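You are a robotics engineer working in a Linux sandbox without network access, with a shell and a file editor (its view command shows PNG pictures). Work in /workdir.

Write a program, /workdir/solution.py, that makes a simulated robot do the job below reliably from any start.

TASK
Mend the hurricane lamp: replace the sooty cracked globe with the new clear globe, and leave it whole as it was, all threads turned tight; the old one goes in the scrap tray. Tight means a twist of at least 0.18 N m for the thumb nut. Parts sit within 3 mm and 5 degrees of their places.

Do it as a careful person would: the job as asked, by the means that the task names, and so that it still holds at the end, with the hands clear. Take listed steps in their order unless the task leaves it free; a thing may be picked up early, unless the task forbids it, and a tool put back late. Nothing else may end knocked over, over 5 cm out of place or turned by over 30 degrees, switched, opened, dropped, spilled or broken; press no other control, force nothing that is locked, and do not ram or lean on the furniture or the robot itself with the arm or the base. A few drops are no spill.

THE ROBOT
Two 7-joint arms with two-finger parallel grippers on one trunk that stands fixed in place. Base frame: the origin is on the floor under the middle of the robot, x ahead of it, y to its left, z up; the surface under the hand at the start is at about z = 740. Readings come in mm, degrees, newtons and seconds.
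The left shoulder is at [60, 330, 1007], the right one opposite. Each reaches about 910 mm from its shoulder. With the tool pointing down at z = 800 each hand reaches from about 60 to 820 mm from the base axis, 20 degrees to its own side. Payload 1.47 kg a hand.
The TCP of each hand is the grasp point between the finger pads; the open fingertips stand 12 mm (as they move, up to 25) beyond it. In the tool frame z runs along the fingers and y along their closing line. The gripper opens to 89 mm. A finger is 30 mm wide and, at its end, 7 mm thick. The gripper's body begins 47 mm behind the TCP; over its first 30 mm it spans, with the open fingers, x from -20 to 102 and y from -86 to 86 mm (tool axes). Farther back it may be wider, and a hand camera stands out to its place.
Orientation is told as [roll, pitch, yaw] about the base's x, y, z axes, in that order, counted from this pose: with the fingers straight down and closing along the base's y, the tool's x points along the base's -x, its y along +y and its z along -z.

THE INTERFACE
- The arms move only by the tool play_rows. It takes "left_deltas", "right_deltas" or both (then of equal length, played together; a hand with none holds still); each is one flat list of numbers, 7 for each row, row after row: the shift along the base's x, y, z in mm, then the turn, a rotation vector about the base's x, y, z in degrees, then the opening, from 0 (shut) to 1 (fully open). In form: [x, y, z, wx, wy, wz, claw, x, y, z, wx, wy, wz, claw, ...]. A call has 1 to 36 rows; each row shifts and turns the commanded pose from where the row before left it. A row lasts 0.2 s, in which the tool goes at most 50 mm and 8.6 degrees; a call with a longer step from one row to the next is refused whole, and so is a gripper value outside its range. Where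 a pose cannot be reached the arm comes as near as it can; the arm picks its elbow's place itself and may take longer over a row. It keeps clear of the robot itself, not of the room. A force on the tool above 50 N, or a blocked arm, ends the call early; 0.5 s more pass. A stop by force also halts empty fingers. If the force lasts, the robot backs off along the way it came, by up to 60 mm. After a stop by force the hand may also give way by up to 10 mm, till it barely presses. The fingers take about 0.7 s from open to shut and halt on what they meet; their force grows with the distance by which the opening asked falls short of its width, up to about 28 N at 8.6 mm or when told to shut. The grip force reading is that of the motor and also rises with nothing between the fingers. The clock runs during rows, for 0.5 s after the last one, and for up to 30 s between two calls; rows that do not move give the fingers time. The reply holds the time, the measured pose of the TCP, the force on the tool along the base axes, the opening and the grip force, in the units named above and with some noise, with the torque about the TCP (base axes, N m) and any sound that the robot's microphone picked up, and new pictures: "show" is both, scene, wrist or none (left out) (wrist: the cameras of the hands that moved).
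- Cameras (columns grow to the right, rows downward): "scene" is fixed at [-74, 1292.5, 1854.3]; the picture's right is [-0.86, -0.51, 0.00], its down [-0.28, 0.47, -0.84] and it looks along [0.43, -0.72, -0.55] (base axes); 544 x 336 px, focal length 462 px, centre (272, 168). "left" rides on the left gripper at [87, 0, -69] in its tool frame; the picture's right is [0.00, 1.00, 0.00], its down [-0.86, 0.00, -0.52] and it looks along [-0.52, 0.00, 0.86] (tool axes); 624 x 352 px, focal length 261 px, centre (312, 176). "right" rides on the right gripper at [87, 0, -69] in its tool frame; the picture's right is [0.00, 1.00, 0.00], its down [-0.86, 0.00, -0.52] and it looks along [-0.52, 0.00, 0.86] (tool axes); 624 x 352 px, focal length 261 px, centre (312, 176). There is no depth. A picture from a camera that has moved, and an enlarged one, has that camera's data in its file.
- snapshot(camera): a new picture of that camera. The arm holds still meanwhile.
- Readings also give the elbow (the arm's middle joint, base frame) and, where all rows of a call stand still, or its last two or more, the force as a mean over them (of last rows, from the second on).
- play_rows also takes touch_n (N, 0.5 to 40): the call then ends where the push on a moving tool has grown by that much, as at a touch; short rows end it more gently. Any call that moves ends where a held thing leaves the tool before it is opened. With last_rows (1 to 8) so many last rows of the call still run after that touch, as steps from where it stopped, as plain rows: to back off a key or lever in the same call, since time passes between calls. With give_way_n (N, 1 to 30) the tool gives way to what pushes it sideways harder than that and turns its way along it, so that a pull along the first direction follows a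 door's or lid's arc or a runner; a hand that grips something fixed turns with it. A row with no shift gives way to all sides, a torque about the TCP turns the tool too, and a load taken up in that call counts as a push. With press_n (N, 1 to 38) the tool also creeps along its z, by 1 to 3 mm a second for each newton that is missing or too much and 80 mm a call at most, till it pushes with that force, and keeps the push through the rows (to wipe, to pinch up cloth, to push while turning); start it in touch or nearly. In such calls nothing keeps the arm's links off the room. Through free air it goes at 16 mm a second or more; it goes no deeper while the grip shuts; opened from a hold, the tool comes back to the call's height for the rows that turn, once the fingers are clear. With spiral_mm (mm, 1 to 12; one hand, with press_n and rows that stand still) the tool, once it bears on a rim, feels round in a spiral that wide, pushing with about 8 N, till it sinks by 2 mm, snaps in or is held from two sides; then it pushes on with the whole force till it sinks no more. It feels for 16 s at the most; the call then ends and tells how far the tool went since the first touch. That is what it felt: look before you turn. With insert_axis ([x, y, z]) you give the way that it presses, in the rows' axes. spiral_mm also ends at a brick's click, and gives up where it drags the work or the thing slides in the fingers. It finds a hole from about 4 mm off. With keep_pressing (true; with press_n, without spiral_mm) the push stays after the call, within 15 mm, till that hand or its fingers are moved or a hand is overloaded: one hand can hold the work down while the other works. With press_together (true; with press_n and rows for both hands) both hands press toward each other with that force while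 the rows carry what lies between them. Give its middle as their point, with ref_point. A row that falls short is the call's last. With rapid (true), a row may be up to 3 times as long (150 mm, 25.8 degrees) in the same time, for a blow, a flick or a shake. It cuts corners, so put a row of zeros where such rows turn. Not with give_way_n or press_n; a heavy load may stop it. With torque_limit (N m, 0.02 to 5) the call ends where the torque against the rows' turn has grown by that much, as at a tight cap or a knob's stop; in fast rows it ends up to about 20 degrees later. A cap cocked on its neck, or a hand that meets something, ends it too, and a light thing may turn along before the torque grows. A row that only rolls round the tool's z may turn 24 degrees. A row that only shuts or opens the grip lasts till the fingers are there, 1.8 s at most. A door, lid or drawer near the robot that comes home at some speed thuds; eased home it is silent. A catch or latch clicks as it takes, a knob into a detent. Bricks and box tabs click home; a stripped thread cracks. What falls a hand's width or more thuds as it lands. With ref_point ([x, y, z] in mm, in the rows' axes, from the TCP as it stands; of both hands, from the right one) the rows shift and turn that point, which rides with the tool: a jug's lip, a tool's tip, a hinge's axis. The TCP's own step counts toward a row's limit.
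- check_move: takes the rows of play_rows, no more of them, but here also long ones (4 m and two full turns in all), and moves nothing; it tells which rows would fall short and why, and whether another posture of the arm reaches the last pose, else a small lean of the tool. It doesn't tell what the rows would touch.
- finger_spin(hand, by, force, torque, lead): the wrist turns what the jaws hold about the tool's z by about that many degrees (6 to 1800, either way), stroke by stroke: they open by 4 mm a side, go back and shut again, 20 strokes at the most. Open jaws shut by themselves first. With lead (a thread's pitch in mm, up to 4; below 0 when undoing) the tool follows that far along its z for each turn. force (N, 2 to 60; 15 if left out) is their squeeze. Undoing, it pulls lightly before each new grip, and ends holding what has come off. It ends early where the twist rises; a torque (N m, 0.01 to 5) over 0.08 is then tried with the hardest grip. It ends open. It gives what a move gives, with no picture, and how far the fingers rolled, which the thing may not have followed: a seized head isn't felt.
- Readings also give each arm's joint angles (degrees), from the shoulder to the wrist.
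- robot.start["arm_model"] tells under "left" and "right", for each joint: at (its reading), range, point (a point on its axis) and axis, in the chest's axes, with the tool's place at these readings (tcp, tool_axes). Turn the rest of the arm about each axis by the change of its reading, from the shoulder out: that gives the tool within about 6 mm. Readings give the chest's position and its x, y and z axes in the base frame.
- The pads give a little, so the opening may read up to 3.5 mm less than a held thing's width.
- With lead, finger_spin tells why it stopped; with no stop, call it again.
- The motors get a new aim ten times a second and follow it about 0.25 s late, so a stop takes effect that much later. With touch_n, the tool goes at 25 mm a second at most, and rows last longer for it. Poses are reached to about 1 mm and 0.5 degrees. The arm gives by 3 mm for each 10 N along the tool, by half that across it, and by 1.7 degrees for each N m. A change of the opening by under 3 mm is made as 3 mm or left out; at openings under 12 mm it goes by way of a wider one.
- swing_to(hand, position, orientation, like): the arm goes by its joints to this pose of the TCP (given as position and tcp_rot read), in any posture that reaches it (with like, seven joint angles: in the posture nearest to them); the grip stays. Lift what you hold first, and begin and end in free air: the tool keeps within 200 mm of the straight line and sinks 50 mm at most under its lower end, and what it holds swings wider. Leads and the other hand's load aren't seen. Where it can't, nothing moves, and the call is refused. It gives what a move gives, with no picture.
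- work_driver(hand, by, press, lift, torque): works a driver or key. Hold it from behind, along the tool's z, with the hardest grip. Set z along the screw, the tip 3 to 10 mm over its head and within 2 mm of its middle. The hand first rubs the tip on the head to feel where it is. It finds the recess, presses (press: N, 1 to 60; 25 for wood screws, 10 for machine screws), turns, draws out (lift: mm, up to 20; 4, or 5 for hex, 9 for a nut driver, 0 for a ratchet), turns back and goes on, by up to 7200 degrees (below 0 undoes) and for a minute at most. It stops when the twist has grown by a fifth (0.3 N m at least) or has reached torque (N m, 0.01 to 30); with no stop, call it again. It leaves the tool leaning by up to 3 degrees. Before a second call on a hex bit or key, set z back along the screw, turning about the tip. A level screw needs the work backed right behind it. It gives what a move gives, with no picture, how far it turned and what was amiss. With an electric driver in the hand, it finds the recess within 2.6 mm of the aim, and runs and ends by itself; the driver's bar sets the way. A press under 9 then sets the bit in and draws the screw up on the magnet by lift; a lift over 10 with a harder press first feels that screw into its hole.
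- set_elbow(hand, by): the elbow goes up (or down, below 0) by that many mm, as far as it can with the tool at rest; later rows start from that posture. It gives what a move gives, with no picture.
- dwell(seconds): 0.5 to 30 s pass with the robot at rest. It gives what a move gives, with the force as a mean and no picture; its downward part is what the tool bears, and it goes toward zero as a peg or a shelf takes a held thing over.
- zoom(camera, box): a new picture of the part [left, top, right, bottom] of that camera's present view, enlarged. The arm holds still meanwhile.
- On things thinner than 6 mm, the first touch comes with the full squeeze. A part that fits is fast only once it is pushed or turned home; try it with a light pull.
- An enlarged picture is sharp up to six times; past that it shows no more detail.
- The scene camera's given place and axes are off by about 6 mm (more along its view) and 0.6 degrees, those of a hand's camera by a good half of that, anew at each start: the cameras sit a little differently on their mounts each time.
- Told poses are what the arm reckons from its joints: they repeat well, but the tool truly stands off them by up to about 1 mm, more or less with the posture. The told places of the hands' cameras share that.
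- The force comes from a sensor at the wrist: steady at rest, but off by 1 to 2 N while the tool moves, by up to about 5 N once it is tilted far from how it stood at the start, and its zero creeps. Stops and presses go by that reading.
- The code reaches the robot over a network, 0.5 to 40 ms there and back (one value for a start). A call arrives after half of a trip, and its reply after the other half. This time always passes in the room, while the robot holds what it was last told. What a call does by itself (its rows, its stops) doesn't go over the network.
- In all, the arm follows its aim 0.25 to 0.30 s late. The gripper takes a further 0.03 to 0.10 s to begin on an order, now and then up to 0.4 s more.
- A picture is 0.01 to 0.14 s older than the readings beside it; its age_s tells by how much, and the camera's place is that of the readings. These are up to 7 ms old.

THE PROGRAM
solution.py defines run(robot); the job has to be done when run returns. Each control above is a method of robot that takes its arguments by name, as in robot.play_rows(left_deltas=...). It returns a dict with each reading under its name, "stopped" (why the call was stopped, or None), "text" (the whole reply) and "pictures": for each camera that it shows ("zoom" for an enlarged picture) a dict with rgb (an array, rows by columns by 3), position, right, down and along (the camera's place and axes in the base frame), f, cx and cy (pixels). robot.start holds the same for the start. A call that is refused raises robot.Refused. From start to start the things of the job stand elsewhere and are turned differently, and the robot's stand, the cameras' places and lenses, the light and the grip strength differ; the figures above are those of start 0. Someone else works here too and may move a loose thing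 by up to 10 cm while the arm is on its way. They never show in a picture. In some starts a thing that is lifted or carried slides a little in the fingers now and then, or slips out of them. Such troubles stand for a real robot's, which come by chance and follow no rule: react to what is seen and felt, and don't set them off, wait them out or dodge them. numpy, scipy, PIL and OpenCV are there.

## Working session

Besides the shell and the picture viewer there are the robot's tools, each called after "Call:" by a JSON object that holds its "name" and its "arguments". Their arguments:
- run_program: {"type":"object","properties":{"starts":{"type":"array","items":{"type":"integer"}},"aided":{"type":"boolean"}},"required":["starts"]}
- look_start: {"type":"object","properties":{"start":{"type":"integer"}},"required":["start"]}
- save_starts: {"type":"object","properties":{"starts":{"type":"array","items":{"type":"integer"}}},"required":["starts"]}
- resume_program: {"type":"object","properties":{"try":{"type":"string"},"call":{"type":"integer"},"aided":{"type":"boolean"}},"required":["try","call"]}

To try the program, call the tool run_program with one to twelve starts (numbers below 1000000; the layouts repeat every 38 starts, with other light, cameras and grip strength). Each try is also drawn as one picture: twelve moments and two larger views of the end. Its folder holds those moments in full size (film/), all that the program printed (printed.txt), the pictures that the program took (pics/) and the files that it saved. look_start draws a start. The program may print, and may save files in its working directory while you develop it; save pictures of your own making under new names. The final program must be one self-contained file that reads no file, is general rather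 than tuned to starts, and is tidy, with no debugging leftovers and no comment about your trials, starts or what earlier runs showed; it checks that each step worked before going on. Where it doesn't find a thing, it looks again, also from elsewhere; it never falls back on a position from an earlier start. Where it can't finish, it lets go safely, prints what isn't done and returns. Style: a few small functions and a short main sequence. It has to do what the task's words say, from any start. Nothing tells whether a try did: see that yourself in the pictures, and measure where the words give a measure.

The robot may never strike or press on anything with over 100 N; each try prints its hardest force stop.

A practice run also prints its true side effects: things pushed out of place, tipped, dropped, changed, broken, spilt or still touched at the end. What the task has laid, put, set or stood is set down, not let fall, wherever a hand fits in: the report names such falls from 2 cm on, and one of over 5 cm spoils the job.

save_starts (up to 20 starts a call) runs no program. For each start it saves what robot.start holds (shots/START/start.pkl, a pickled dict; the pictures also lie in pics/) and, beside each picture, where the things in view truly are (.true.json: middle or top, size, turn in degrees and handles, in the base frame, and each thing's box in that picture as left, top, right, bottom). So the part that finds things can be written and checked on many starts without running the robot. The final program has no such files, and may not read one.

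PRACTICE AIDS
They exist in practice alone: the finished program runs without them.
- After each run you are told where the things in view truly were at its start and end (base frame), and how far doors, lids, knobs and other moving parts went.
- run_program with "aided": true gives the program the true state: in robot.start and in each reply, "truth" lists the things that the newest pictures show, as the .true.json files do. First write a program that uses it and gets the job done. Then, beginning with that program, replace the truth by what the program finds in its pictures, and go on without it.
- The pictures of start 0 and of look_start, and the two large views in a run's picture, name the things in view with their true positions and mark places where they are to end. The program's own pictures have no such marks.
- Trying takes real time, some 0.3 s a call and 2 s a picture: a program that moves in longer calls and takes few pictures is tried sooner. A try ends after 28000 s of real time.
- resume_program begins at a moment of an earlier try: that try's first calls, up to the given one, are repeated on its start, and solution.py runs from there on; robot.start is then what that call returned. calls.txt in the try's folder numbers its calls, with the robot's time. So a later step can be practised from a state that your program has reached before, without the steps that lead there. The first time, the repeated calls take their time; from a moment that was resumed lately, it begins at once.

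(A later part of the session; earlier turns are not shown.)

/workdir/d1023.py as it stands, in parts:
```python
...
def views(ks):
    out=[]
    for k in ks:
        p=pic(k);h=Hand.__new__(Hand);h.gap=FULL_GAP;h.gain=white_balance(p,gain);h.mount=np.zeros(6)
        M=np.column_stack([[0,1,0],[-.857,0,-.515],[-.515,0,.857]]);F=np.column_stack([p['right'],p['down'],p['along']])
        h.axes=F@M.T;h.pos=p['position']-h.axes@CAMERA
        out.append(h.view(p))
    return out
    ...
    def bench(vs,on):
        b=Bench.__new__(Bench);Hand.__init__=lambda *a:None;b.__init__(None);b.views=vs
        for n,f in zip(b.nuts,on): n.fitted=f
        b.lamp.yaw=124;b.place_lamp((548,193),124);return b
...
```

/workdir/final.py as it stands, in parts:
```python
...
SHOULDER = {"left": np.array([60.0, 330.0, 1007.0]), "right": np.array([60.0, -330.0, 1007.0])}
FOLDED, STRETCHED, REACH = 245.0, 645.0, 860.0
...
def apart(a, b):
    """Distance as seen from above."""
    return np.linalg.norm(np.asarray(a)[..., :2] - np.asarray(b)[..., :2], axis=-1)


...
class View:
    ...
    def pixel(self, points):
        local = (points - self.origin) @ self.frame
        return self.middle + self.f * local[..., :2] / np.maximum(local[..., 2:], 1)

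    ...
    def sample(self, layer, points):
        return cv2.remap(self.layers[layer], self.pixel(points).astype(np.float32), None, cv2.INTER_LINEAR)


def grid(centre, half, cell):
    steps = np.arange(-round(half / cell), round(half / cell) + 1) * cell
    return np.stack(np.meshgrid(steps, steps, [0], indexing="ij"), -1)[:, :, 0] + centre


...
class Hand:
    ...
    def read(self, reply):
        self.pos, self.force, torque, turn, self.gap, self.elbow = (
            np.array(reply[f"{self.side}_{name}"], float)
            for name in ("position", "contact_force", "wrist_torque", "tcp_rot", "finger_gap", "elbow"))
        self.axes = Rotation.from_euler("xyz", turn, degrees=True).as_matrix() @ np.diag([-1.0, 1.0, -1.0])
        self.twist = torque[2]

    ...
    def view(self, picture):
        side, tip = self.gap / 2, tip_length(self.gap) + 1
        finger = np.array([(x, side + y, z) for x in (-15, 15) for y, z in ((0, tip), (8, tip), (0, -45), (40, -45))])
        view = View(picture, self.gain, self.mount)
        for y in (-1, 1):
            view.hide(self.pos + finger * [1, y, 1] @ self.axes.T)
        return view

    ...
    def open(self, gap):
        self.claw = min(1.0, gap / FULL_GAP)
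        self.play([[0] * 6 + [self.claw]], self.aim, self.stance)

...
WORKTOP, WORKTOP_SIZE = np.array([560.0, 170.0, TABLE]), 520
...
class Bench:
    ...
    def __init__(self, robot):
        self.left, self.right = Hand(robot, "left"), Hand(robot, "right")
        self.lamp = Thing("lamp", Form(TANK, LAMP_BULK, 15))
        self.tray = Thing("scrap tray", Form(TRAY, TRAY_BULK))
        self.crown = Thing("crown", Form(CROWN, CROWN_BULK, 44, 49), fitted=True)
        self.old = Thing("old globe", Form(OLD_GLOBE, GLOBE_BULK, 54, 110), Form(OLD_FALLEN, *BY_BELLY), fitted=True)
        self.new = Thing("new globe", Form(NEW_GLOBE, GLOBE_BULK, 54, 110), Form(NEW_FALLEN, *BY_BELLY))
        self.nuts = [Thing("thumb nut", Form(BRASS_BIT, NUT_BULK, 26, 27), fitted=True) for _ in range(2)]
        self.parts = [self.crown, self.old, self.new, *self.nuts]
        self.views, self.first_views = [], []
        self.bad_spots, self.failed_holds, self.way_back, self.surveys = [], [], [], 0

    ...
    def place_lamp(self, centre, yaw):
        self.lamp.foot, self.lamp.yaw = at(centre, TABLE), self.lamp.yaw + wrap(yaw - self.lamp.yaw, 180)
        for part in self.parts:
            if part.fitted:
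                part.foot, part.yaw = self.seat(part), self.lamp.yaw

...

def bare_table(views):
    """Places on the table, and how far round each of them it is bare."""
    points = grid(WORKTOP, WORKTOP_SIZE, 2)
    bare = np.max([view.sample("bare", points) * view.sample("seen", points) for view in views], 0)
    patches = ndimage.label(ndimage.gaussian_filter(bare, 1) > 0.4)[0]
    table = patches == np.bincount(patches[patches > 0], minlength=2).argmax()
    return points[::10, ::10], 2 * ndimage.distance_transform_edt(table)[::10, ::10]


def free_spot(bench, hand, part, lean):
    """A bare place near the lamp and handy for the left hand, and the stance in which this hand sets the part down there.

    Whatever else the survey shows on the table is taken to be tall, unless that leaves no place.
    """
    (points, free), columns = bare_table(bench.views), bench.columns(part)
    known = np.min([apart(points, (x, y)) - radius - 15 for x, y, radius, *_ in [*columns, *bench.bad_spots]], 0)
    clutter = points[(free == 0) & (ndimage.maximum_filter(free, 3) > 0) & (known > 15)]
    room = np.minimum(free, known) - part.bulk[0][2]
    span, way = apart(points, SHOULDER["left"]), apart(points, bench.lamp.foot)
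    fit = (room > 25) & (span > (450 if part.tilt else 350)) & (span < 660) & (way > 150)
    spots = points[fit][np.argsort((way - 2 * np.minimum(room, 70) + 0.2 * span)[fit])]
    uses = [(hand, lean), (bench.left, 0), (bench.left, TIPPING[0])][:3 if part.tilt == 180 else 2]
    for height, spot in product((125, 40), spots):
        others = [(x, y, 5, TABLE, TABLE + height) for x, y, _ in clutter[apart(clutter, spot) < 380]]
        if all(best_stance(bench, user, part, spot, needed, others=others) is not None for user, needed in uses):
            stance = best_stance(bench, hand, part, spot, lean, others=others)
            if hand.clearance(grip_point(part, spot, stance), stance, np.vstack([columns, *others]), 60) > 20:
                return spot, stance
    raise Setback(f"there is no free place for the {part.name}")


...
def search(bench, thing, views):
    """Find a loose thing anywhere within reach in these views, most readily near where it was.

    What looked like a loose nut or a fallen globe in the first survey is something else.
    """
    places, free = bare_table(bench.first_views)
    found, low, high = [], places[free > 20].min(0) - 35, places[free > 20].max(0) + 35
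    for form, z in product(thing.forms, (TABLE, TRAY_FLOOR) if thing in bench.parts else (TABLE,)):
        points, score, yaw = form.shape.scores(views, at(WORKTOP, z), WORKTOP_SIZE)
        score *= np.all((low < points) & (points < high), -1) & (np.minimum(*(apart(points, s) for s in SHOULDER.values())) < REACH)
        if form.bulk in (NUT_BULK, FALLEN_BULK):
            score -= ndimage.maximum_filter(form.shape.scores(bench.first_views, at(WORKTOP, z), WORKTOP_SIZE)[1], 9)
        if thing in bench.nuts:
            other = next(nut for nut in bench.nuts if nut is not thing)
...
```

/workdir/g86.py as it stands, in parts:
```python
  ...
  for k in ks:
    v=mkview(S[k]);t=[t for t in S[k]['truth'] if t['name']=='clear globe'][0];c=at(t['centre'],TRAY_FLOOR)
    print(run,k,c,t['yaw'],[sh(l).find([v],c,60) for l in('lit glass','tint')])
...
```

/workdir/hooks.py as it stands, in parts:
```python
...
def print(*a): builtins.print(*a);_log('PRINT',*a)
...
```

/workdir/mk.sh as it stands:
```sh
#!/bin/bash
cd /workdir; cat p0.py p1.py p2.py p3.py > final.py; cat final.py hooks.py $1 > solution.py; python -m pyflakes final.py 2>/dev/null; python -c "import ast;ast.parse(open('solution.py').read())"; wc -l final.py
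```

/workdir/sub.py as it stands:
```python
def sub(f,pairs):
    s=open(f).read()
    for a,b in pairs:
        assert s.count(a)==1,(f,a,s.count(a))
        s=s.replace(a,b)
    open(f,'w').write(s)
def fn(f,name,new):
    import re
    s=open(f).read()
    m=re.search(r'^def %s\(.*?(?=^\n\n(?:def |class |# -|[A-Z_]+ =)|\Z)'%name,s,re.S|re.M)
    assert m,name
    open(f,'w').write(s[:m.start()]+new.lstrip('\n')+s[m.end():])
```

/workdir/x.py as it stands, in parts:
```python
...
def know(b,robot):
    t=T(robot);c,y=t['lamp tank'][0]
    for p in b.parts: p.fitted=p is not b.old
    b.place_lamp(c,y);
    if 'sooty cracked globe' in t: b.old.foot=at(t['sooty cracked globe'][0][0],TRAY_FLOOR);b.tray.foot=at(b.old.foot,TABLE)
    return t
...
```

```bash
cd /workdir && python - <<'E'
from sub import sub,fn
fn('p3.py','bare_table','''def bare_table(views):
    """Places on the table, how far round each of them it is bare, and how far each is from the table's edge."""
    points = grid(WORKTOP, WORKTOP_SIZE, 2)
    bare = np.max([view.sample("bare", points) * view.sample("seen", points) for view in views], 0)
    patches = ndimage.label(ndimage.gaussian_filter(bare, 1) > 0.4)[0]
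    table = np.uint8(patches == np.bincount(patches[patches > 0], minlength=2).argmax())
    top = cv2.fillConvexPoly(table.copy(), cv2.convexHull(np.argwhere(table.T).astype(np.int32)), 1) if table.any() else table
    return points[::10, ::10], *(2 * ndimage.distance_transform_edt(area)[::10, ::10] for area in (table, top))
''')
sub('p3.py',[('''    """A bare place near the lamp and handy for the left hand, and the stance in which this hand sets the part down there.

    Whatever else the survey shows on the table is taken to be tall, unless that leaves no place.
    """
    (points, free), columns =''','''    """A bare place near the lamp and well in from the table's edge, and the stance in which this hand sets the part down there.

    The left hand must be able to work there. Whatever else is on the table is taken to be tall, unless that leaves no place.
    """
    (points, free, inset), columns ='''),
("(way - 2 * np.minimum(room, 70) + 0.2 * span)[fit]","(way - 2 * np.minimum(room, 70) - 1.5 * np.minimum(inset, 220) + 0.2 * span)[fit]"),
("    places, free = bare_table(bench.first_views)","    places, free, _ = bare_table(bench.first_views)")])
E
./mk.sh; cp p0_v10.py /tmp/a0.py; cat p0_v10.py p1_v10.py p2_v10.py p3_v10.py > final_v10.py; cp final_v10.py solution.py
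cat > fs.py <<'E'
import sys,glob,pickle,re
import numpy as np, cv2
def load(f):
    g={};exec(open(f).read(),g)
    def init(s,r,side): s.side=side;s.sign=1 if side=='left' else -1;s.balks=[];s.load=None;s.gap=40.
    g['Hand'].__init__=init;return g
G=[load('final_v10.py'),load('final.py')]
seen={};tiles=[]
for f in sorted(glob.glob('runs/0[67]*/shots.pkl')):
    n=int(re.search(r'start(\d+)',f).group(1))
    if n%38 in seen: continue
    S=pickle.load(open(f,'rb'))
    if len(S)<20 or S[0]['tag']!='survey' or not S[0]['truth']: continue
    T={t['name']:t for s in S[:4] for t in s['truth']}
    if not all(k in T for k in('lamp tank','clear globe','scrap tray')) or T['clear globe']['centre'][2]>800: continue
    seen[n%38]=1;out=[]
    for gi,g in enumerate(G):
        b=g['Bench'](None)
        for s in S[:4]:
            p=dict(s['pic']);p['rgb']=cv2.imdecode(p['rgb'],1);h=g['Hand'](None,'left');h.gap,h.pos,h.axes,h.gain,h.mount=s['gap'],s['pos'],s['axes'],s['gain'],S[-1]['mount'];v=h.view(p);v.raw=p['rgb'];b.views.append(v)
        b.place_lamp(T['lamp tank']['centre'],T['lamp tank']['yaw']);t=T['scrap tray'];b.tray.foot=g['at'](t.get('centre',t.get('top')),740);b.tray.yaw=t['yaw'];b.new.foot=g['at'](T['clear globe']['centre'],740)
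        r=G[1]['bare_table'](b.views);row=[]
        for part in(*b.nuts,b.crown):
            part.fitted=False
            try: spot,st=g['free_spot'](b,b.left,part,0)
            except g['Setback'] as e: row.append(str(e));continue
            part.foot=spot;part.yaw=st[0]+90
            row.append((int(spot[0]),int(spot[1]),int(r[2].ravel()[np.argmin(g['apart'](r[0],spot))])))
        out.append(row)
    print(n,[round(x) for x in T['lamp tank']['centre'][:2]],out,flush=True)
    P=G[1]['grid'](G[1]['WORKTOP'],500,4);acc=0;w=0
    for v in b.views:
        s=v.sample('seen',P)[...,None];acc=acc+cv2.remap(v.raw,v.pixel(P).astype(np.float32),None,cv2.INTER_LINEAR)*s;w=w+s
    im=(acc/(w+1e-3)).astype(np.uint8)[::-1,::-1,::-1].copy()
    for row,c in zip(out,((0,0,255),(0,255,255))):
        for k,q in enumerate(row):
            if not isinstance(q,str): cv2.circle(im,(int(125-(q[1]-170)/4),int(125-(q[0]-560)/4)),3 if k<2 else 10,c,-1 if k<2 else 1)
    tiles.append(cv2.putText(im,str(n),(3,240),0,0.5,(255,255,255),1))
while len(tiles)%7: tiles.append(tiles[0]*0)
cv2.imwrite('vfs.png',np.vstack([np.hstack(tiles[i:i+7]) for i in range(0,len(tiles),7)]))
E
timeout 550 python fs.py
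```

```text
1488 final.py
145 [597, 44] [[(460, 130, 276), (540, 210, 356), (660, 210, 378)], [(460, 130, 276), (540, 210, 356), (660, 210, 378)]]
150 [611, 227] [[(460, 290, 226), (540, 370, 306), (440, 150, 206)], [(460, 290, 226), (540, 370, 306), (440, 150, 206)]]
151 [673, 292] [[(520, 350, 221), (520, 230, 237), (600, 470, 285)], [(520, 350, 221), (520, 230, 237), (600, 470, 285)]]
152 [490, 167] [[(340, 110, 104), (500, 330, 262), (640, 270, 402)], [(500, 330, 262), (620, 270, 382), (660, 130, 352)]]
153 [596, 248] [[(440, 210, 200), (440, 330, 202), (520, 390, 282)], [(460, 370, 222), (440, 210, 200), (540, 90, 300)]]
154 [584, 201] [[(420, 210, 234), (460, 310, 276), (700, 330, 354)], [(420, 210, 234), (460, 310, 276), (700, 330, 354)]]
155 [513, 157] [[(420, 290, 234), (360, 110, 174), (520, 310, 334)], [(420, 290, 234), (520, 310, 334), (660, 270, 381)]]
156 [585, 116] [[(440, 190, 164), (440, 50, 166), (540, 290, 262)], [(500, 250, 224), (600, 290, 322), (700, 230, 362)]]
157 [613, 201] [[(460, 150, 160), (460, 290, 149), (560, 370, 242)], [(540, 350, 224), (520, 70, 226), (660, 350, 343)]]
158 [639, 107] [[(500, 190, 264), (600, 270, 364), (480, 90, 244)], [(500, 190, 264), (600, 270, 364), (480, 90, 244)]]
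159 [398, 123] [[(500, 250, 312), (280, 10, 90), (580, 130, 390)], [(500, 250, 312), (560, 130, 370), (420, 330, 232)]]
160 [497, 8] [[(420, 150, 134), (360, 70, 74), (560, 190, 274)], [(520, 190, 234), (600, 130, 314), (640, 250, 354)]]
161 [670, 351] [[(540, 450, 304), (500, 310, 266), (560, 230, 326)], [(540, 450, 304), (500, 310, 266), (560, 230, 326)]]
162 [671, 213] [[(520, 270, 231), (520, 170, 243), (620, 390, 316)], [(520, 270, 231), (520, 170, 243), (620, 390, 316)]]
163 [644, 119] [[(500, 190, 217), (500, 50, 231), (580, 290, 286)], [(500, 190, 217), (500, 50, 231), (580, 290, 286)]]
164 [583, 226] [[(420, 230, 184), (460, 350, 224), (580, 390, 342)], [(460, 350, 224), (440, 150, 204), (580, 390, 342)]]
165 [573, 140] [[(420, 190, 184), (420, 70, 184), (500, 310, 264)], [(460, 250, 224), (440, 50, 204), (560, 330, 324)]]
166 [554, 176] [[(440, 290, 202), (400, 110, 162), (560, 350, 322)], [(460, 310, 222), (600, 330, 362), (700, 250, 366)]]
167 [599, 216] [[(440, 190, 178), (500, 350, 228), (500, 90, 244)], [(480, 110, 222), (500, 350, 228), (620, 390, 346)]]
168 [553, 185] [[(420, 270, 126), (400, 150, 120), (540, 370, 233)], [(560, 350, 256), (680, 290, 382), (480, 30, 196)]]
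169 [704, 209] [[(540, 210, 308), (580, 310, 346), (640, 30, 254)], [(540, 210, 308), (580, 310, 346), (640, 30, 254)]]
170 [572, 145] [[(420, 190, 148), (480, 290, 194), (420, 70, 154)], [(520, 310, 231), (640, 290, 352), (440, 230, 162)]]
171 [602, 21] [[(480, 130, 216), (440, 10, 180), (600, 210, 332)], [(500, 150, 235), (620, 190, 353), (460, -50, 200)]]
172 [627, 142] [[(460, 150, 226), (500, 270, 266), (620, 310, 386)], [(460, 150, 226), (500, 270, 266), (620, 310, 386)]]
173 [576, 185] [[(420, 230, 230), (480, 330, 290), (680, 330, 376)], [(420, 230, 230), (480, 330, 290), (680, 330, 376)]]
174 [595, 72] [[(440, 130, 158), (520, 210, 230), (440, -30, 155)], [(520, 210, 230), (680, 210, 384), (480, -30, 194)]]
175 [658, 150] [[(500, 190, 260), (580, 310, 338), (700, 310, 364)], [(500, 190, 260), (580, 310, 338), (700, 310, 364)]]
176 [629, 234] [[(480, 290, 172), (480, 170, 182), (560, 410, 242)], [(540, 370, 225), (520, 130, 226), (620, 50, 224)]]
177 [480, 140] [[(340, 70, 104), (420, 310, 182), (560, 310, 322)], [(460, 310, 222), (580, 270, 342), (640, 190, 362)]]
178 [588, 301] [[(440, 370, 176), (440, 230, 186), (520, 450, 252)], [(500, 430, 233), (480, 170, 229), (600, 110, 288)]]
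179 [671, 66] [[(520, 130, 332), (600, 210, 412), (520, 10, 286)], [(520, 130, 332), (600, 210, 412), (520, 10, 286)]]
180 [672, 84] [[(520, 150, 284), (600, 230, 362), (460, 30, 228)], [(520, 150, 284), (600, 230, 362), (460, 30, 228)]]
181 [590, 159] [[(440, 230, 252), (440, 110, 252), (540, 330, 354)], [(440, 230, 252), (440, 110, 252), (540, 330, 354)]]
182 [654, 287] [[(500, 330, 234), (520, 190, 262), (560, 450, 286)], [(500, 330, 234), (520, 190, 262), (560, 450, 286)]]
184 [559, 273] [[(400, 230, 132), (420, 350, 147), (500, 450, 222)], [(500, 430, 223), (480, 130, 218), (680, 410, 376)]]
185 [647, 290] [[(480, 290, 290), (520, 190, 314), (520, 430, 329)], [(480, 290, 290), (520, 190, 314), (520, 430, 329)]]
186 [417, 201] [[(420, 370, 236), (540, 310, 356), (600, 190, 364)], [(420, 370, 236), (540, 310, 356), (600, 190, 364)]]
187 [543, 188] [[(380, 170, 192), (420, 310, 232), (540, 370, 352)], [(420, 310, 232), (400, 110, 212), (540, 370, 352)]]
```

View /workdir/vfs.png

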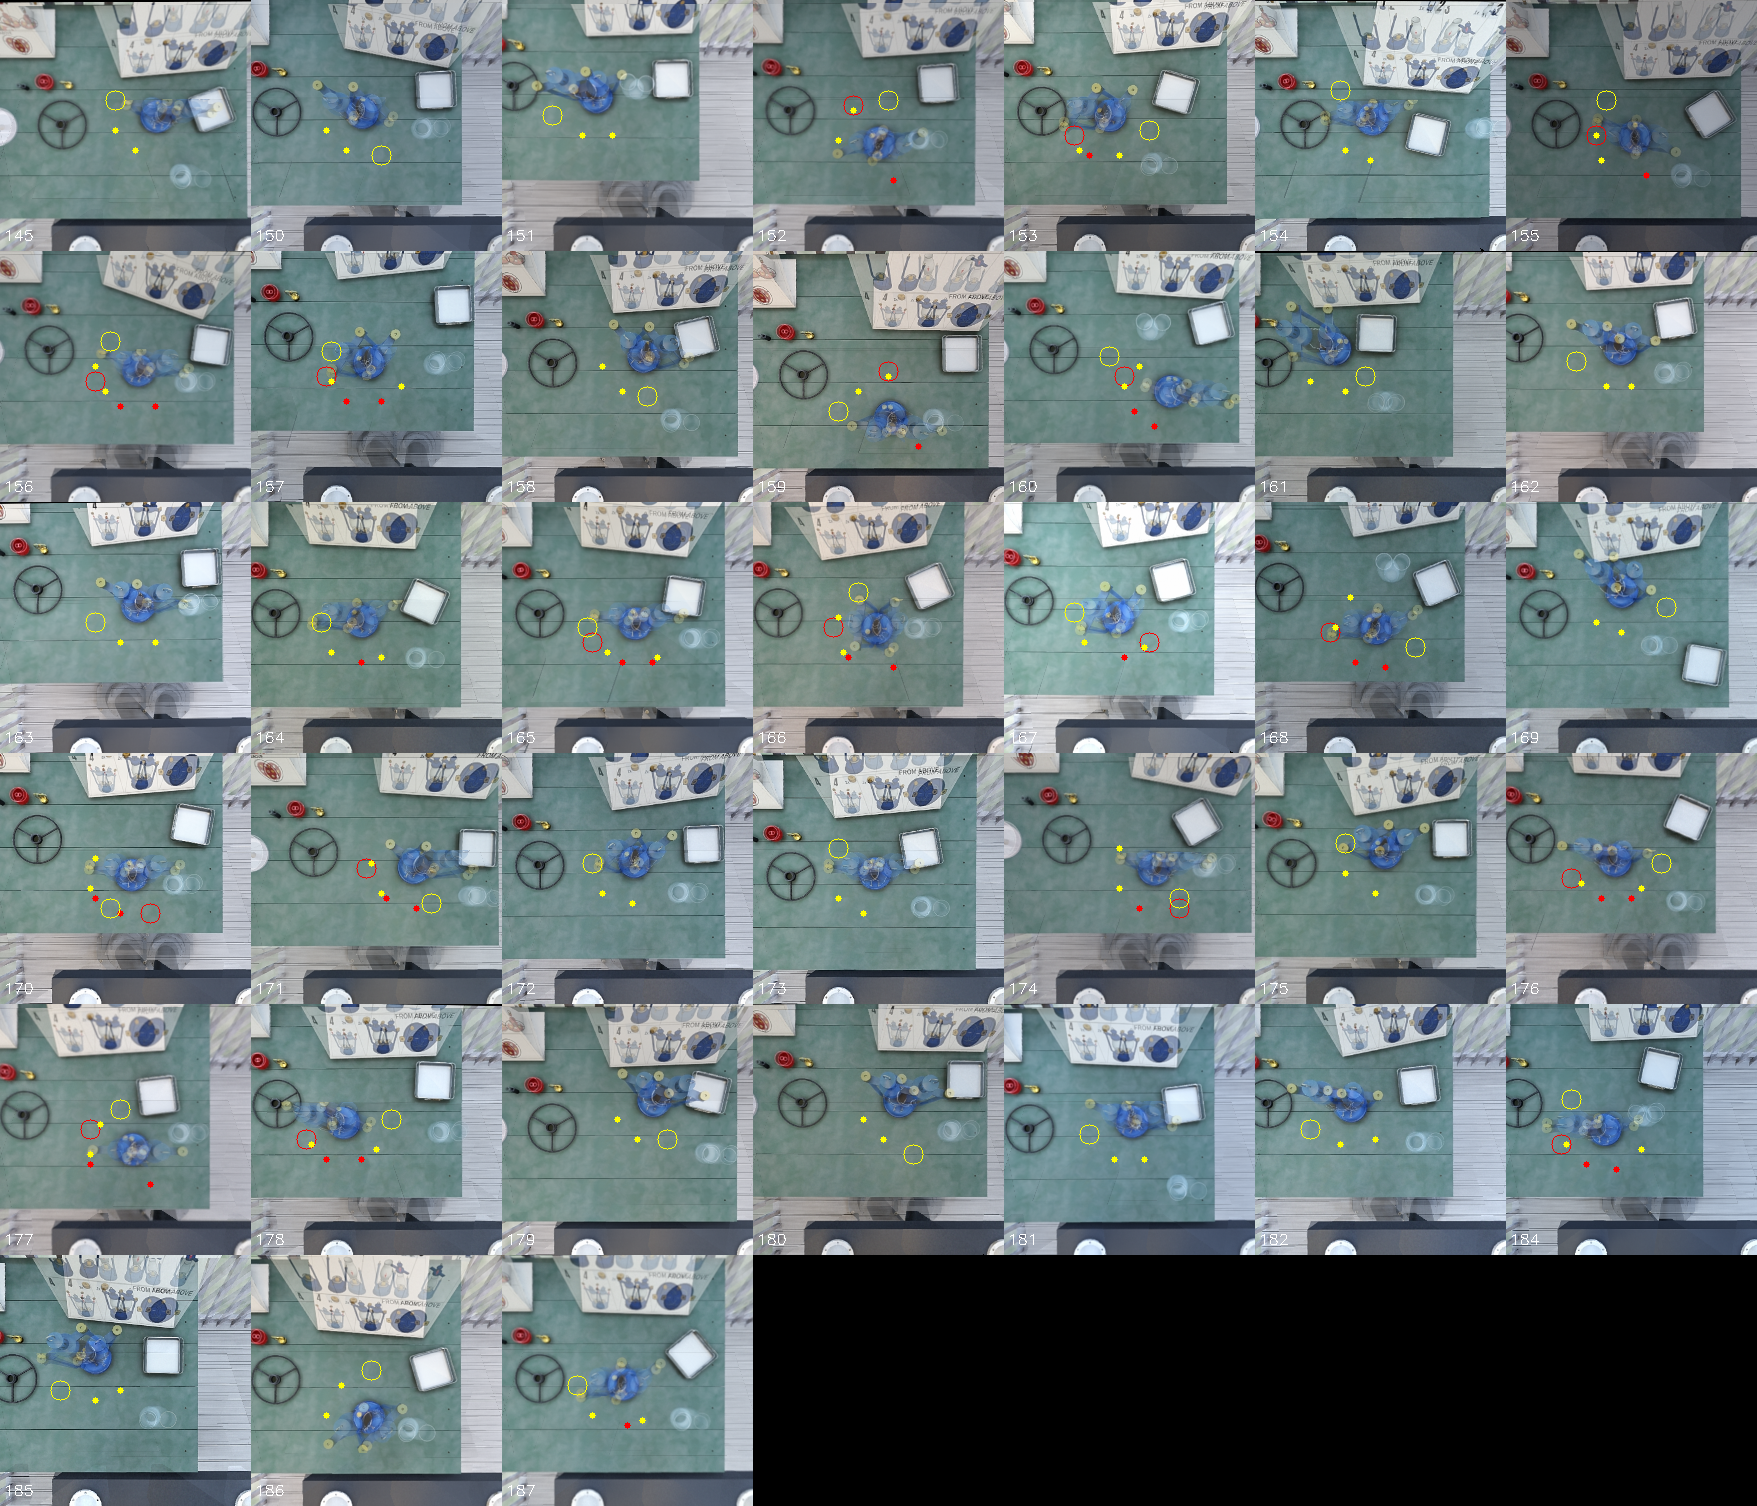

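```bash
cd /workdir && awk 'length>130' final.py; python - <<'E'
from sub import sub
E
grep -n '.\{131,\}' p?.py
```

```text
        score *= np.all((low < points) & (points < high), -1) & (np.minimum(*(apart(points, s) for s in SHOULDER.values())) < REACH)
p3.py:283:        score *= np.all((low < points) & (points < high), -1) & (np.minimum(*(apart(points, s) for s in SHOULDER.values())) < REACH)
```

```bash
cd /workdir && python - <<'E'
from sub import sub
sub('p3.py',[("        score *= np.all((low < points) & (points < high), -1) & (np.minimum(*(apart(points, s) for s in SHOULDER.values())) < REACH)\n",
"        score *= np.all((low < points) & (points < high), -1)\n        score *= np.minimum(*(apart(points, shoulder) for shoulder in SHOULDER.values())) < REACH\n")])
E
for i in 0 1 2 3; do cp p$i.py p${i}_v11.py; done; ./mk.sh; cp final.py solution.py; cp final.py final_v11.py; md5sum solution.py
```

```text
1489 final.py
1ffce7a3abc95bd03499bc77cf229191  solution.py
```

Call:
{"name": "run_program", "arguments": {"starts": [2036,2037,2038,2039,2040,2041,2042,2043,2044,2045,2046,2047]}}

```text
start 2036: the program ran to its end; ended at 956 s after 594 calls; force stops 0; side effects: none; picture: runs/088_start2036/film.png
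truly, at the start (base frame, mm): lamp tank middle [595.0, 72.0, 831.0], turned -93.0 degrees; clear globe middle [597.0, -113.0, 795.0], turned 11.0 degrees; lamp crown middle [595.0, 72.0, 934.0], turned -93.0 degrees; thumb nut middle [598.0, 140.0, 918.0], turned -93.0 degrees; thumb nut middle [592.0, 4.0, 918.0], turned -93.0 degrees; sooty cracked globe middle [595.0, 72.0, 851.0], turned -93.0 degrees; scrap tray top [776.0, -92.0, 744.0], turned -60.0 degrees
truly, at the end (base frame, mm): lamp tank middle [596.0, 64.0, 831.0], turned -88.0 degrees; clear globe middle [596.0, 64.0, 851.0], turned 6.0 degrees; lamp crown middle [596.0, 64.0, 934.0], turned -88.0 degrees; thumb nut middle [593.0, 132.0, 918.0], turned 31.0 degrees; thumb nut middle [598.0, -4.0, 918.0], turned 61.0 degrees
The lamp is mended.

start 2037: the program ran to its end; ended at 897 s after 563 calls; force stops 0; side effects: none; picture: runs/088_start2037/film.png
truly, at the start (base frame, mm): lamp tank middle [658.0, 150.0, 831.0], turned -62.0 degrees; clear globe middle [494.0, -11.0, 795.0], turned 168.0 degrees; lamp crown middle [658.0, 150.0, 934.0], turned -62.0 degrees; thumb nut middle [627.0, 211.0, 918.0], turned -62.0 degrees; thumb nut middle [690.0, 90.0, 918.0], turned -62.0 degrees; sooty cracked globe middle [658.0, 150.0, 851.0], turned -62.0 degrees; scrap tray top [712.0, -109.0, 744.0], turned -89.0 degrees; scrap tray middle [712.0, -109.0, 752.0], turned -89.0 degrees
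truly, at the end (base frame, mm): lamp tank middle [660.0, 147.0, 831.0], turned -63.0 degrees; clear globe middle [660.0, 146.0, 851.0], turned -173.0 degrees; lamp crown middle [660.0, 147.0, 934.0], turned -63.0 degrees; thumb nut middle [630.0, 207.0, 918.0], turned 84.0 degrees; thumb nut middle [691.0, 86.0, 918.0], turned 74.0 degrees; sooty cracked globe middle [713.0, -111.0, 799.0], turned -68.0 degrees; scrap tray top [712.0, -109.0, 744.0], turned -89.0 degrees; perch ring middle [615.0, 520.0, 746.0], turned -90.0 degrees
The lamp is mended.

start 2038: the program ran to its end; ended at 898 s after 579 calls; force stops 0; side effects: none; picture: runs/088_start2038/film.png
truly, at the start (base frame, mm): lamp tank middle [629.0, 234.0, 831.0], turned -95.0 degrees; clear globe middle [474.0, -10.0, 795.0], turned 179.0 degrees; lamp crown middle [629.0, 234.0, 934.0], turned -95.0 degrees; thumb nut middle [636.0, 301.0, 918.0], turned -95.0 degrees; thumb nut middle [623.0, 166.0, 918.0], turned -95.0 degrees; sooty cracked globe middle [629.0, 234.0, 851.0], turned -95.0 degrees; scrap tray top [795.0, -49.0, 744.0], turned 67.0 degrees
truly, at the end (base frame, mm): lamp tank middle [630.0, 236.0, 831.0], turned -90.0 degrees; clear globe middle [630.0, 236.0, 851.0], turned 167.0 degrees; lamp crown middle [631.0, 236.0, 934.0], turned -90.0 degrees; thumb nut middle [630.0, 304.0, 918.0], turned 47.0 degrees; thumb nut middle [631.0, 168.0, 918.0], turned 29.0 degrees; sooty cracked globe middle [796.0, -46.0, 799.0], turned -45.0 degrees
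The lamp is mended.

start 2039: the program ran to its end; ended at 892 s after 579 calls; force stops 0; side effects: none; picture: runs/088_start2039/film.png
truly, at the start (base frame, mm): lamp tank middle [480.0, 140.0, 831.0], turned -90.0 degrees; clear globe middle [541.0, -38.0, 795.0], turned 52.0 degrees; lamp crown middle [480.0, 140.0, 934.0], turned -90.0 degrees; thumb nut middle [480.0, 208.0, 918.0], turned -90.0 degrees; thumb nut middle [481.0, 72.0, 918.0], turned -90.0 degrees; sooty cracked globe middle [480.0, 140.0, 851.0], turned -90.0 degrees; scrap tray top [690.0, 44.0, 744.0], turned 7.0 degrees
truly, at the end (base frame, mm): lamp tank middle [482.0, 139.0, 831.0], turned -87.0 degrees; clear globe middle [481.0, 139.0, 851.0], turned 45.0 degrees; lamp crown middle [482.0, 139.0, 934.0], turned -87.0 degrees; thumb nut middle [478.0, 207.0, 918.0], turned 31.0 degrees; thumb nut middle [486.0, 71.0, 918.0], turned 62.0 degrees; sooty cracked globe middle [691.0, 43.0, 799.0], turned -66.0 degrees
The lamp is mended.

start 2040: the program ran to its end; ended at 1189 s after 584 calls; force stops 0; side effects: none; picture: runs/088_start2040/film.png
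truly, at the start (base frame, mm): lamp tank middle [588.0, 301.0, 831.0], turned -114.0 degrees; clear globe middle [547.0, -67.0, 795.0], turned 11.0 degrees; lamp crown middle [588.0, 301.0, 934.0], turned -114.0 degrees; thumb nut middle [615.0, 363.0, 918.0], turned -114.0 degrees; thumb nut middle [561.0, 238.0, 918.0], turned -114.0 degrees; sooty cracked globe middle [588.0, 301.0, 851.0], turned -114.0 degrees; scrap tray top [749.0, -53.0, 744.0], turned -93.0 degrees; perch ring middle [665.0, 570.0, 746.0], turned -90.0 degrees
truly, at the end (base frame, mm): lamp tank middle [586.0, 300.0, 831.0], turned -112.0 degrees; clear globe middle [547.0, -67.0, 795.0], turned 11.0 degrees; lamp crown middle [560.0, 110.0, 776.0], turned -112.0 degrees; thumb nut middle [479.0, 430.0, 747.0], turned -97.0 degrees; thumb nut middle [439.0, 250.0, 747.0], turned -117.0 degrees; sooty cracked globe middle [750.0, -53.0, 799.0], turned 142.0 degrees
get bearings: the new globe is not in sight
get bearings: the new globe is not in sight
get bearings: the new globe is not in sight
get bearings: the new globe is not in sight
scrap old globe: the old globe does not stand in the tray
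scrap old globe: the new globe is not in sight
scrap old globe: the old globe is not where it was
scrap old globe: the old globe is not where it was
scrap old globe: the old globe is not in sight
scrap old globe: the old globe is not where it was
scrap old globe: the old globe is not in sight
scrap old globe: the old globe is not in sight
scrap old globe: the old globe is not in sight
scrap old globe: the old globe is not in sight
scrap old globe: the old globe is not in sight
scrap old globe: the old globe is not in sight
Not done: scrap old globe, fit new globe, fit crown, start nut, start nut, tighten nut, tighten nut, finish

start 2041: the program ran to its end; ended at 934 s after 581 calls; force stops 0; side effects: none; picture: runs/088_start2041/film.png
truly, at the start (base frame, mm): lamp tank middle [671.0, 66.0, 831.0], turned -113.0 degrees; clear globe middle [469.0, -129.0, 795.0], turned 170.0 degrees; lamp crown middle [671.0, 66.0, 934.0], turned -113.0 degrees; thumb nut middle [698.0, 129.0, 918.0], turned -113.0 degrees; thumb nut middle [645.0, 3.0, 918.0], turned -113.0 degrees; sooty cracked globe middle [671.0, 66.0, 851.0], turned -113.0 degrees; scrap tray top [699.0, -142.0, 744.0], turned -104.0 degrees
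truly, at the end (base frame, mm): lamp tank middle [672.0, 65.0, 831.0], turned -114.0 degrees; clear globe middle [673.0, 66.0, 851.0], turned 142.0 degrees; lamp crown middle [672.0, 65.0, 934.0], turned -114.0 degrees; thumb nut middle [699.0, 128.0, 918.0], turned 70.0 degrees; thumb nut middle [644.0, 3.0, 918.0], turned 16.0 degrees; sooty cracked globe middle [701.0, -143.0, 799.0], turned -64.0 degrees; perch ring middle [565.0, 470.0, 746.0], turned -90.0 degrees; feeder dish middle [555.0, 710.0, 800.0], turned -90.0 degrees
The lamp is mended.

start 2042: the program ran to its end; ended at 1039 s after 631 calls; force stops 0; side effects: none; picture: runs/088_start2042/film.png
truly, at the start (base frame, mm): lamp tank middle [672.0, 84.0, 831.0], turned -106.0 degrees; clear globe middle [551.0, -98.0, 795.0], turned 152.0 degrees; lamp crown middle [672.0, 84.0, 934.0], turned -106.0 degrees; thumb nut middle [691.0, 149.0, 918.0], turned -106.0 degrees; thumb nut middle [653.0, 19.0, 918.0], turned -106.0 degrees; sooty cracked globe middle [672.0, 84.0, 851.0], turned -106.0 degrees; scrap tray top [754.0, -172.0, 744.0], turned -91.0 degrees
truly, at the end (base frame, mm): lamp tank middle [672.0, 78.0, 831.0], turned -102.0 degrees; clear globe middle [672.0, 78.0, 851.0], turned 129.0 degrees; lamp crown middle [672.0, 78.0, 934.0], turned -102.0 degrees; thumb nut middle [686.0, 145.0, 918.0], turned 28.0 degrees; thumb nut middle [658.0, 12.0, 918.0], turned 20.0 degrees; sooty cracked globe middle [754.0, -172.0, 799.0], turned -122.0 degrees; scrap tray top [754.0, -172.0, 744.0], turned -91.0 degrees
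fit crown: the crown hangs badly in the fingers
The lamp is mended.

start 2043: the program ran to its end; ended at 923 s after 572 calls; force stops 0; side effects: none; picture: runs/088_start2043/film.png
truly, at the start (base frame, mm): lamp tank middle [590.0, 159.0, 831.0], turned -114.0 degrees; clear globe middle [350.0, -17.0, 795.0], turned -41.0 degrees; lamp crown middle [590.0, 159.0, 934.0], turned -114.0 degrees; thumb nut middle [618.0, 221.0, 918.0], turned -114.0 degrees; thumb nut middle [562.0, 97.0, 918.0], turned -114.0 degrees; sooty cracked globe middle [590.0, 159.0, 851.0], turned -114.0 degrees; scrap tray top [656.0, -37.0, 744.0], turned -83.0 degrees
truly, at the end (base frame, mm): lamp tank middle [593.0, 158.0, 831.0], turned -115.0 degrees; clear globe middle [594.0, 158.0, 851.0], turned 29.0 degrees; lamp crown middle [594.0, 158.0, 934.0], turned -115.0 degrees; thumb nut middle [622.0, 220.0, 918.0], turned -14.0 degrees; thumb nut middle [565.0, 96.0, 918.0], turned 26.0 degrees; sooty cracked globe middle [654.0, -36.0, 799.0], turned -176.0 degrees; perch ring middle [565.0, 570.0, 746.0], turned -90.0 degrees
The lamp is mended.

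start 2044: the program ran to its end; ended at 925 s after 583 calls; force stops 0; side effects: none; picture: runs/088_start2044/film.png
truly, at the start (base frame, mm): lamp tank middle [654.0, 287.0, 831.0], turned -96.0 degrees; clear globe middle [510.0, 26.0, 795.0], turned -105.0 degrees; lamp crown middle [654.0, 287.0, 934.0], turned -96.0 degrees; thumb nut middle [660.0, 354.0, 918.0], turned -96.0 degrees; thumb nut middle [647.0, 219.0, 918.0], turned -96.0 degrees; sooty cracked globe middle [654.0, 287.0, 851.0], turned -96.0 degrees; scrap tray top [731.0, 23.0, 744.0], turned -83.0 degrees
truly, at the end (base frame, mm): lamp tank middle [661.0, 281.0, 831.0], turned -103.0 degrees; clear globe middle [662.0, 281.0, 851.0], turned -135.0 degrees; lamp crown middle [661.0, 281.0, 934.0], turned -103.0 degrees; thumb nut middle [676.0, 347.0, 918.0], turned 42.0 degrees; thumb nut middle [646.0, 215.0, 918.0], turned 17.0 degrees; sooty cracked globe middle [732.0, 21.0, 799.0], turned -54.0 degrees; scrap tray top [731.0, 23.0, 744.0], turned -83.0 degrees
start nut: the thumb nut is not where it was
The lamp is mended.

start 2045: the program ran to its end; ended at 1150 s after 646 calls; force stops 0; side effects: none; picture: runs/088_start2045/film.png
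truly, at the start (base frame, mm): lamp tank middle [597.0, 44.0, 831.0], turned -96.0 degrees; clear globe middle [378.0, -46.0, 795.0], turned 136.0 degrees; lamp crown middle [597.0, 44.0, 934.0], turned -96.0 degrees; thumb nut middle [604.0, 112.0, 918.0], turned -96.0 degrees; thumb nut middle [590.0, -24.0, 918.0], turned -96.0 degrees; sooty cracked globe middle [597.0, 44.0, 851.0], turned -96.0 degrees; scrap tray top [623.0, -166.0, 744.0], turned -70.0 degrees
truly, at the end (base frame, mm): lamp tank middle [597.0, 49.0, 831.0], turned -98.0 degrees; clear globe middle [597.0, 48.0, 851.0], turned 128.0 degrees; lamp crown middle [597.0, 49.0, 934.0], turned -98.0 degrees; thumb nut middle [607.0, 116.0, 918.0], turned 111.0 degrees; thumb nut middle [587.0, -18.0, 918.0], turned 59.0 degrees; sooty cracked globe middle [640.0, -162.0, 799.0], turned -121.0 degrees; scrap tray top [623.0, -166.0, 744.0], turned -70.0 degrees; perch ring middle [565.0, 420.0, 746.0], turned -90.0 degrees; feeder dish middle [555.0, 660.0, 800.0], turned -90.0 degrees
scrap old globe: the scrap tray is not where it was
scrap old globe: the scrap tray is not where it was
The lamp is mended.

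start 2046: the program ran to its end; ended at 1141 s after 495 calls; force stops 0; side effects: none; picture: runs/088_start2046/film.png
truly, at the start (base frame, mm): lamp tank middle [559.0, 273.0, 831.0], turned -85.0 degrees; clear globe middle [606.0, 121.0, 795.0], turned -77.0 degrees; lamp crown middle [559.0, 273.0, 934.0], turned -85.0 degrees; thumb nut middle [553.0, 341.0, 918.0], turned -85.0 degrees; thumb nut middle [565.0, 205.0, 918.0], turned -85.0 degrees; sooty cracked globe middle [559.0, 273.0, 851.0], turned -85.0 degrees; scrap tray top [794.0, 56.0, 744.0], turned -103.0 degrees
truly, at the end (base frame, mm): lamp tank middle [554.0, 272.0, 831.0], turned -80.0 degrees; clear globe middle [606.0, 121.0, 795.0], turned -77.0 degrees; lamp crown middle [689.0, 408.0, 776.0], turned -67.0 degrees; thumb nut middle [500.0, 430.0, 747.0], turned -52.0 degrees; thumb nut middle [460.0, 149.0, 747.0], turned -132.0 degrees; sooty cracked globe middle [602.0, 360.0, 776.0], turned -65.0 degrees; scrap tray top [794.0, 56.0, 744.0], turned -103.0 degrees; perch ring middle [665.0, 620.0, 746.0], turned -90.0 degrees; hanging eye middle [820.0, 590.0, 764.0], turned -90.0 degrees
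scrap old globe: the old globe slipped out of the fingers
scrap old globe: the old globe slipped out of the fingers
scrap old globe: the old globe slipped out of the fingers
scrap old globe: the old globe lies where no hand can get at it
scrap old globe: the old globe lies where no hand can get at it
scrap old globe: the old globe lies where no hand can get at it
scrap old globe: the old globe lies where no hand can get at it
scrap old globe: the old globe lies where no hand can get at it
scrap old globe: the old globe lies where no hand can get at it
scrap old globe: the old globe lies where no hand can get at it
scrap old globe: the old globe lies where no hand can get at it
scrap old globe: the old globe lies where no hand can get at it
Not done: scrap old globe, fit new globe, fit crown, start nut, start nut, tighten nut, tighten nut, finish

start 2047: the program ran to its end; ended at 1012 s after 609 calls; force stops 0; side effects: none; picture: runs/088_start2047/film.png
truly, at the start (base frame, mm): lamp tank middle [647.0, 290.0, 831.0], turned -52.0 degrees; clear globe middle [421.0, 67.0, 795.0], turned 79.0 degrees; lamp crown middle [647.0, 290.0, 934.0], turned -52.0 degrees; thumb nut middle [605.0, 343.0, 918.0], turned -52.0 degrees; thumb nut middle [689.0, 236.0, 918.0], turned -52.0 degrees; sooty cracked globe middle [647.0, 290.0, 851.0], turned -52.0 degrees; scrap tray top [654.0, 25.0, 744.0], turned -1.0 degrees
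truly, at the end (base frame, mm): lamp tank middle [644.0, 275.0, 831.0], turned -57.0 degrees; clear globe middle [644.0, 274.0, 851.0], turned 99.0 degrees; lamp crown middle [644.0, 275.0, 934.0], turned -57.0 degrees; thumb nut middle [607.0, 332.0, 918.0], turned 87.0 degrees; thumb nut middle [681.0, 218.0, 918.0], turned 30.0 degrees; sooty cracked globe middle [654.0, 38.0, 799.0], turned -71.0 degrees; scrap tray top [654.0, 25.0, 744.0], turned -1.0 degrees; perch ring middle [565.0, 620.0, 746.0], turned -90.0 degrees
start nut: the thumb nut is not where it was
The lamp is mended.
```

```bash
cd /workdir && ls runs/088_start2040/pics/*.png | xargs -n1 basename | sed 's/.png//' | tr '\n' ' '; echo; ls runs/088_start2046/pics/*.png | xargs -n1 basename | sed 's/.png//' | tr '\n' ' '; cat > mg.py <<'E'
import cv2,numpy as np,sys,glob
d='runs/%s/pics/'%sys.argv[1];n=sys.argv[2:]
im=[cv2.putText(cv2.resize(cv2.imread(glob.glob(d+k+'*.png')[0]),(624,352)),k,(5,20),0,0.6,(0,0,255),2) for k in n]
if len(im)%2: im.append(im[0]*0)
cv2.imwrite('vm.png',np.vstack([np.hstack(im[i:i+2]) for i in range(0,len(im),2)]))
E
python mg.py 088_start2040 000_left 000_right $(ls runs/088_start2040/pics/*.png | xargs -n1 basename | sed 's/.png//' | sed -n 4,7p)
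```

```text
000_left 000_right 000_scene 006_left 008_left 011_left 013_left 018_left 020_left 023_left 025_left 028_left 030_left 033_left 046_left 049_left 051_left 053_left 058_left 060_left 063_left 065_left 068_left 070_left 073_left 087_left 089_left 091_left 093_left 098_left 101_left 103_left 105_left 108_left 110_left 112_left 125_left 127_left 130_left 132_left 136_left 138_left 141_left 143_left 145_left 147_left 149_left 162_left 164_left 166_left 168_left 172_left 175_left 177_left 179_left 181_left 184_left 186_left 189_left 190_zoom 204_left 205_zoom 219_left 220_zoom 241_left 242_zoom 314_left 315_zoom 381_left 382_zoom 402_left 411_left 420_left 431_left 433_left 435_left 437_left 449_left 451_left 453_left 455_left 461_left 472_left 474_left 476_left 478_left 484_left 495_left 497_left 499_left 501_left 513_left 515_left 517_left 519_left 525_left 536_left 538_left 540_left 542_left 554_left 556_left 558_left 560_left 572_left 574_left 576_left 578_left 589_left 591_left 593_left 595_left 607_left 609_left 611_left 613_left 625_left 628_left 630_left 632_left 
000_left 000_right 000_scene 006_left 008_left 011_left 013_left 018_left 020_left 023_left 025_left 028_left 030_left 033_left 037_left 038_zoom 055_left 056_zoom 074_left 075_zoom 102_left 103_zoom 177_left 178_zoom 180_left 181_zoom 253_left 254_zoom 275_left 292_left 294_left 296_left 298_left 304_left 321_left 323_left 325_left 327_left 332_left 356_left 358_left 360_left 363_left 368_left 379_left 381_left 384_left 386_left 391_left 402_left 404_left 406_left 408_left 413_left 424_left 426_left 428_left 430_left 435_left 446_left 448_left 450_left 452_left 457_left 468_left 470_left 472_left 474_left 479_left 490_left 492_left 494_left 496_left 501_left 512_left 514_left 516_left 518_left 523_left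 534_left 536_left 538_left 540_left 545_left 
```

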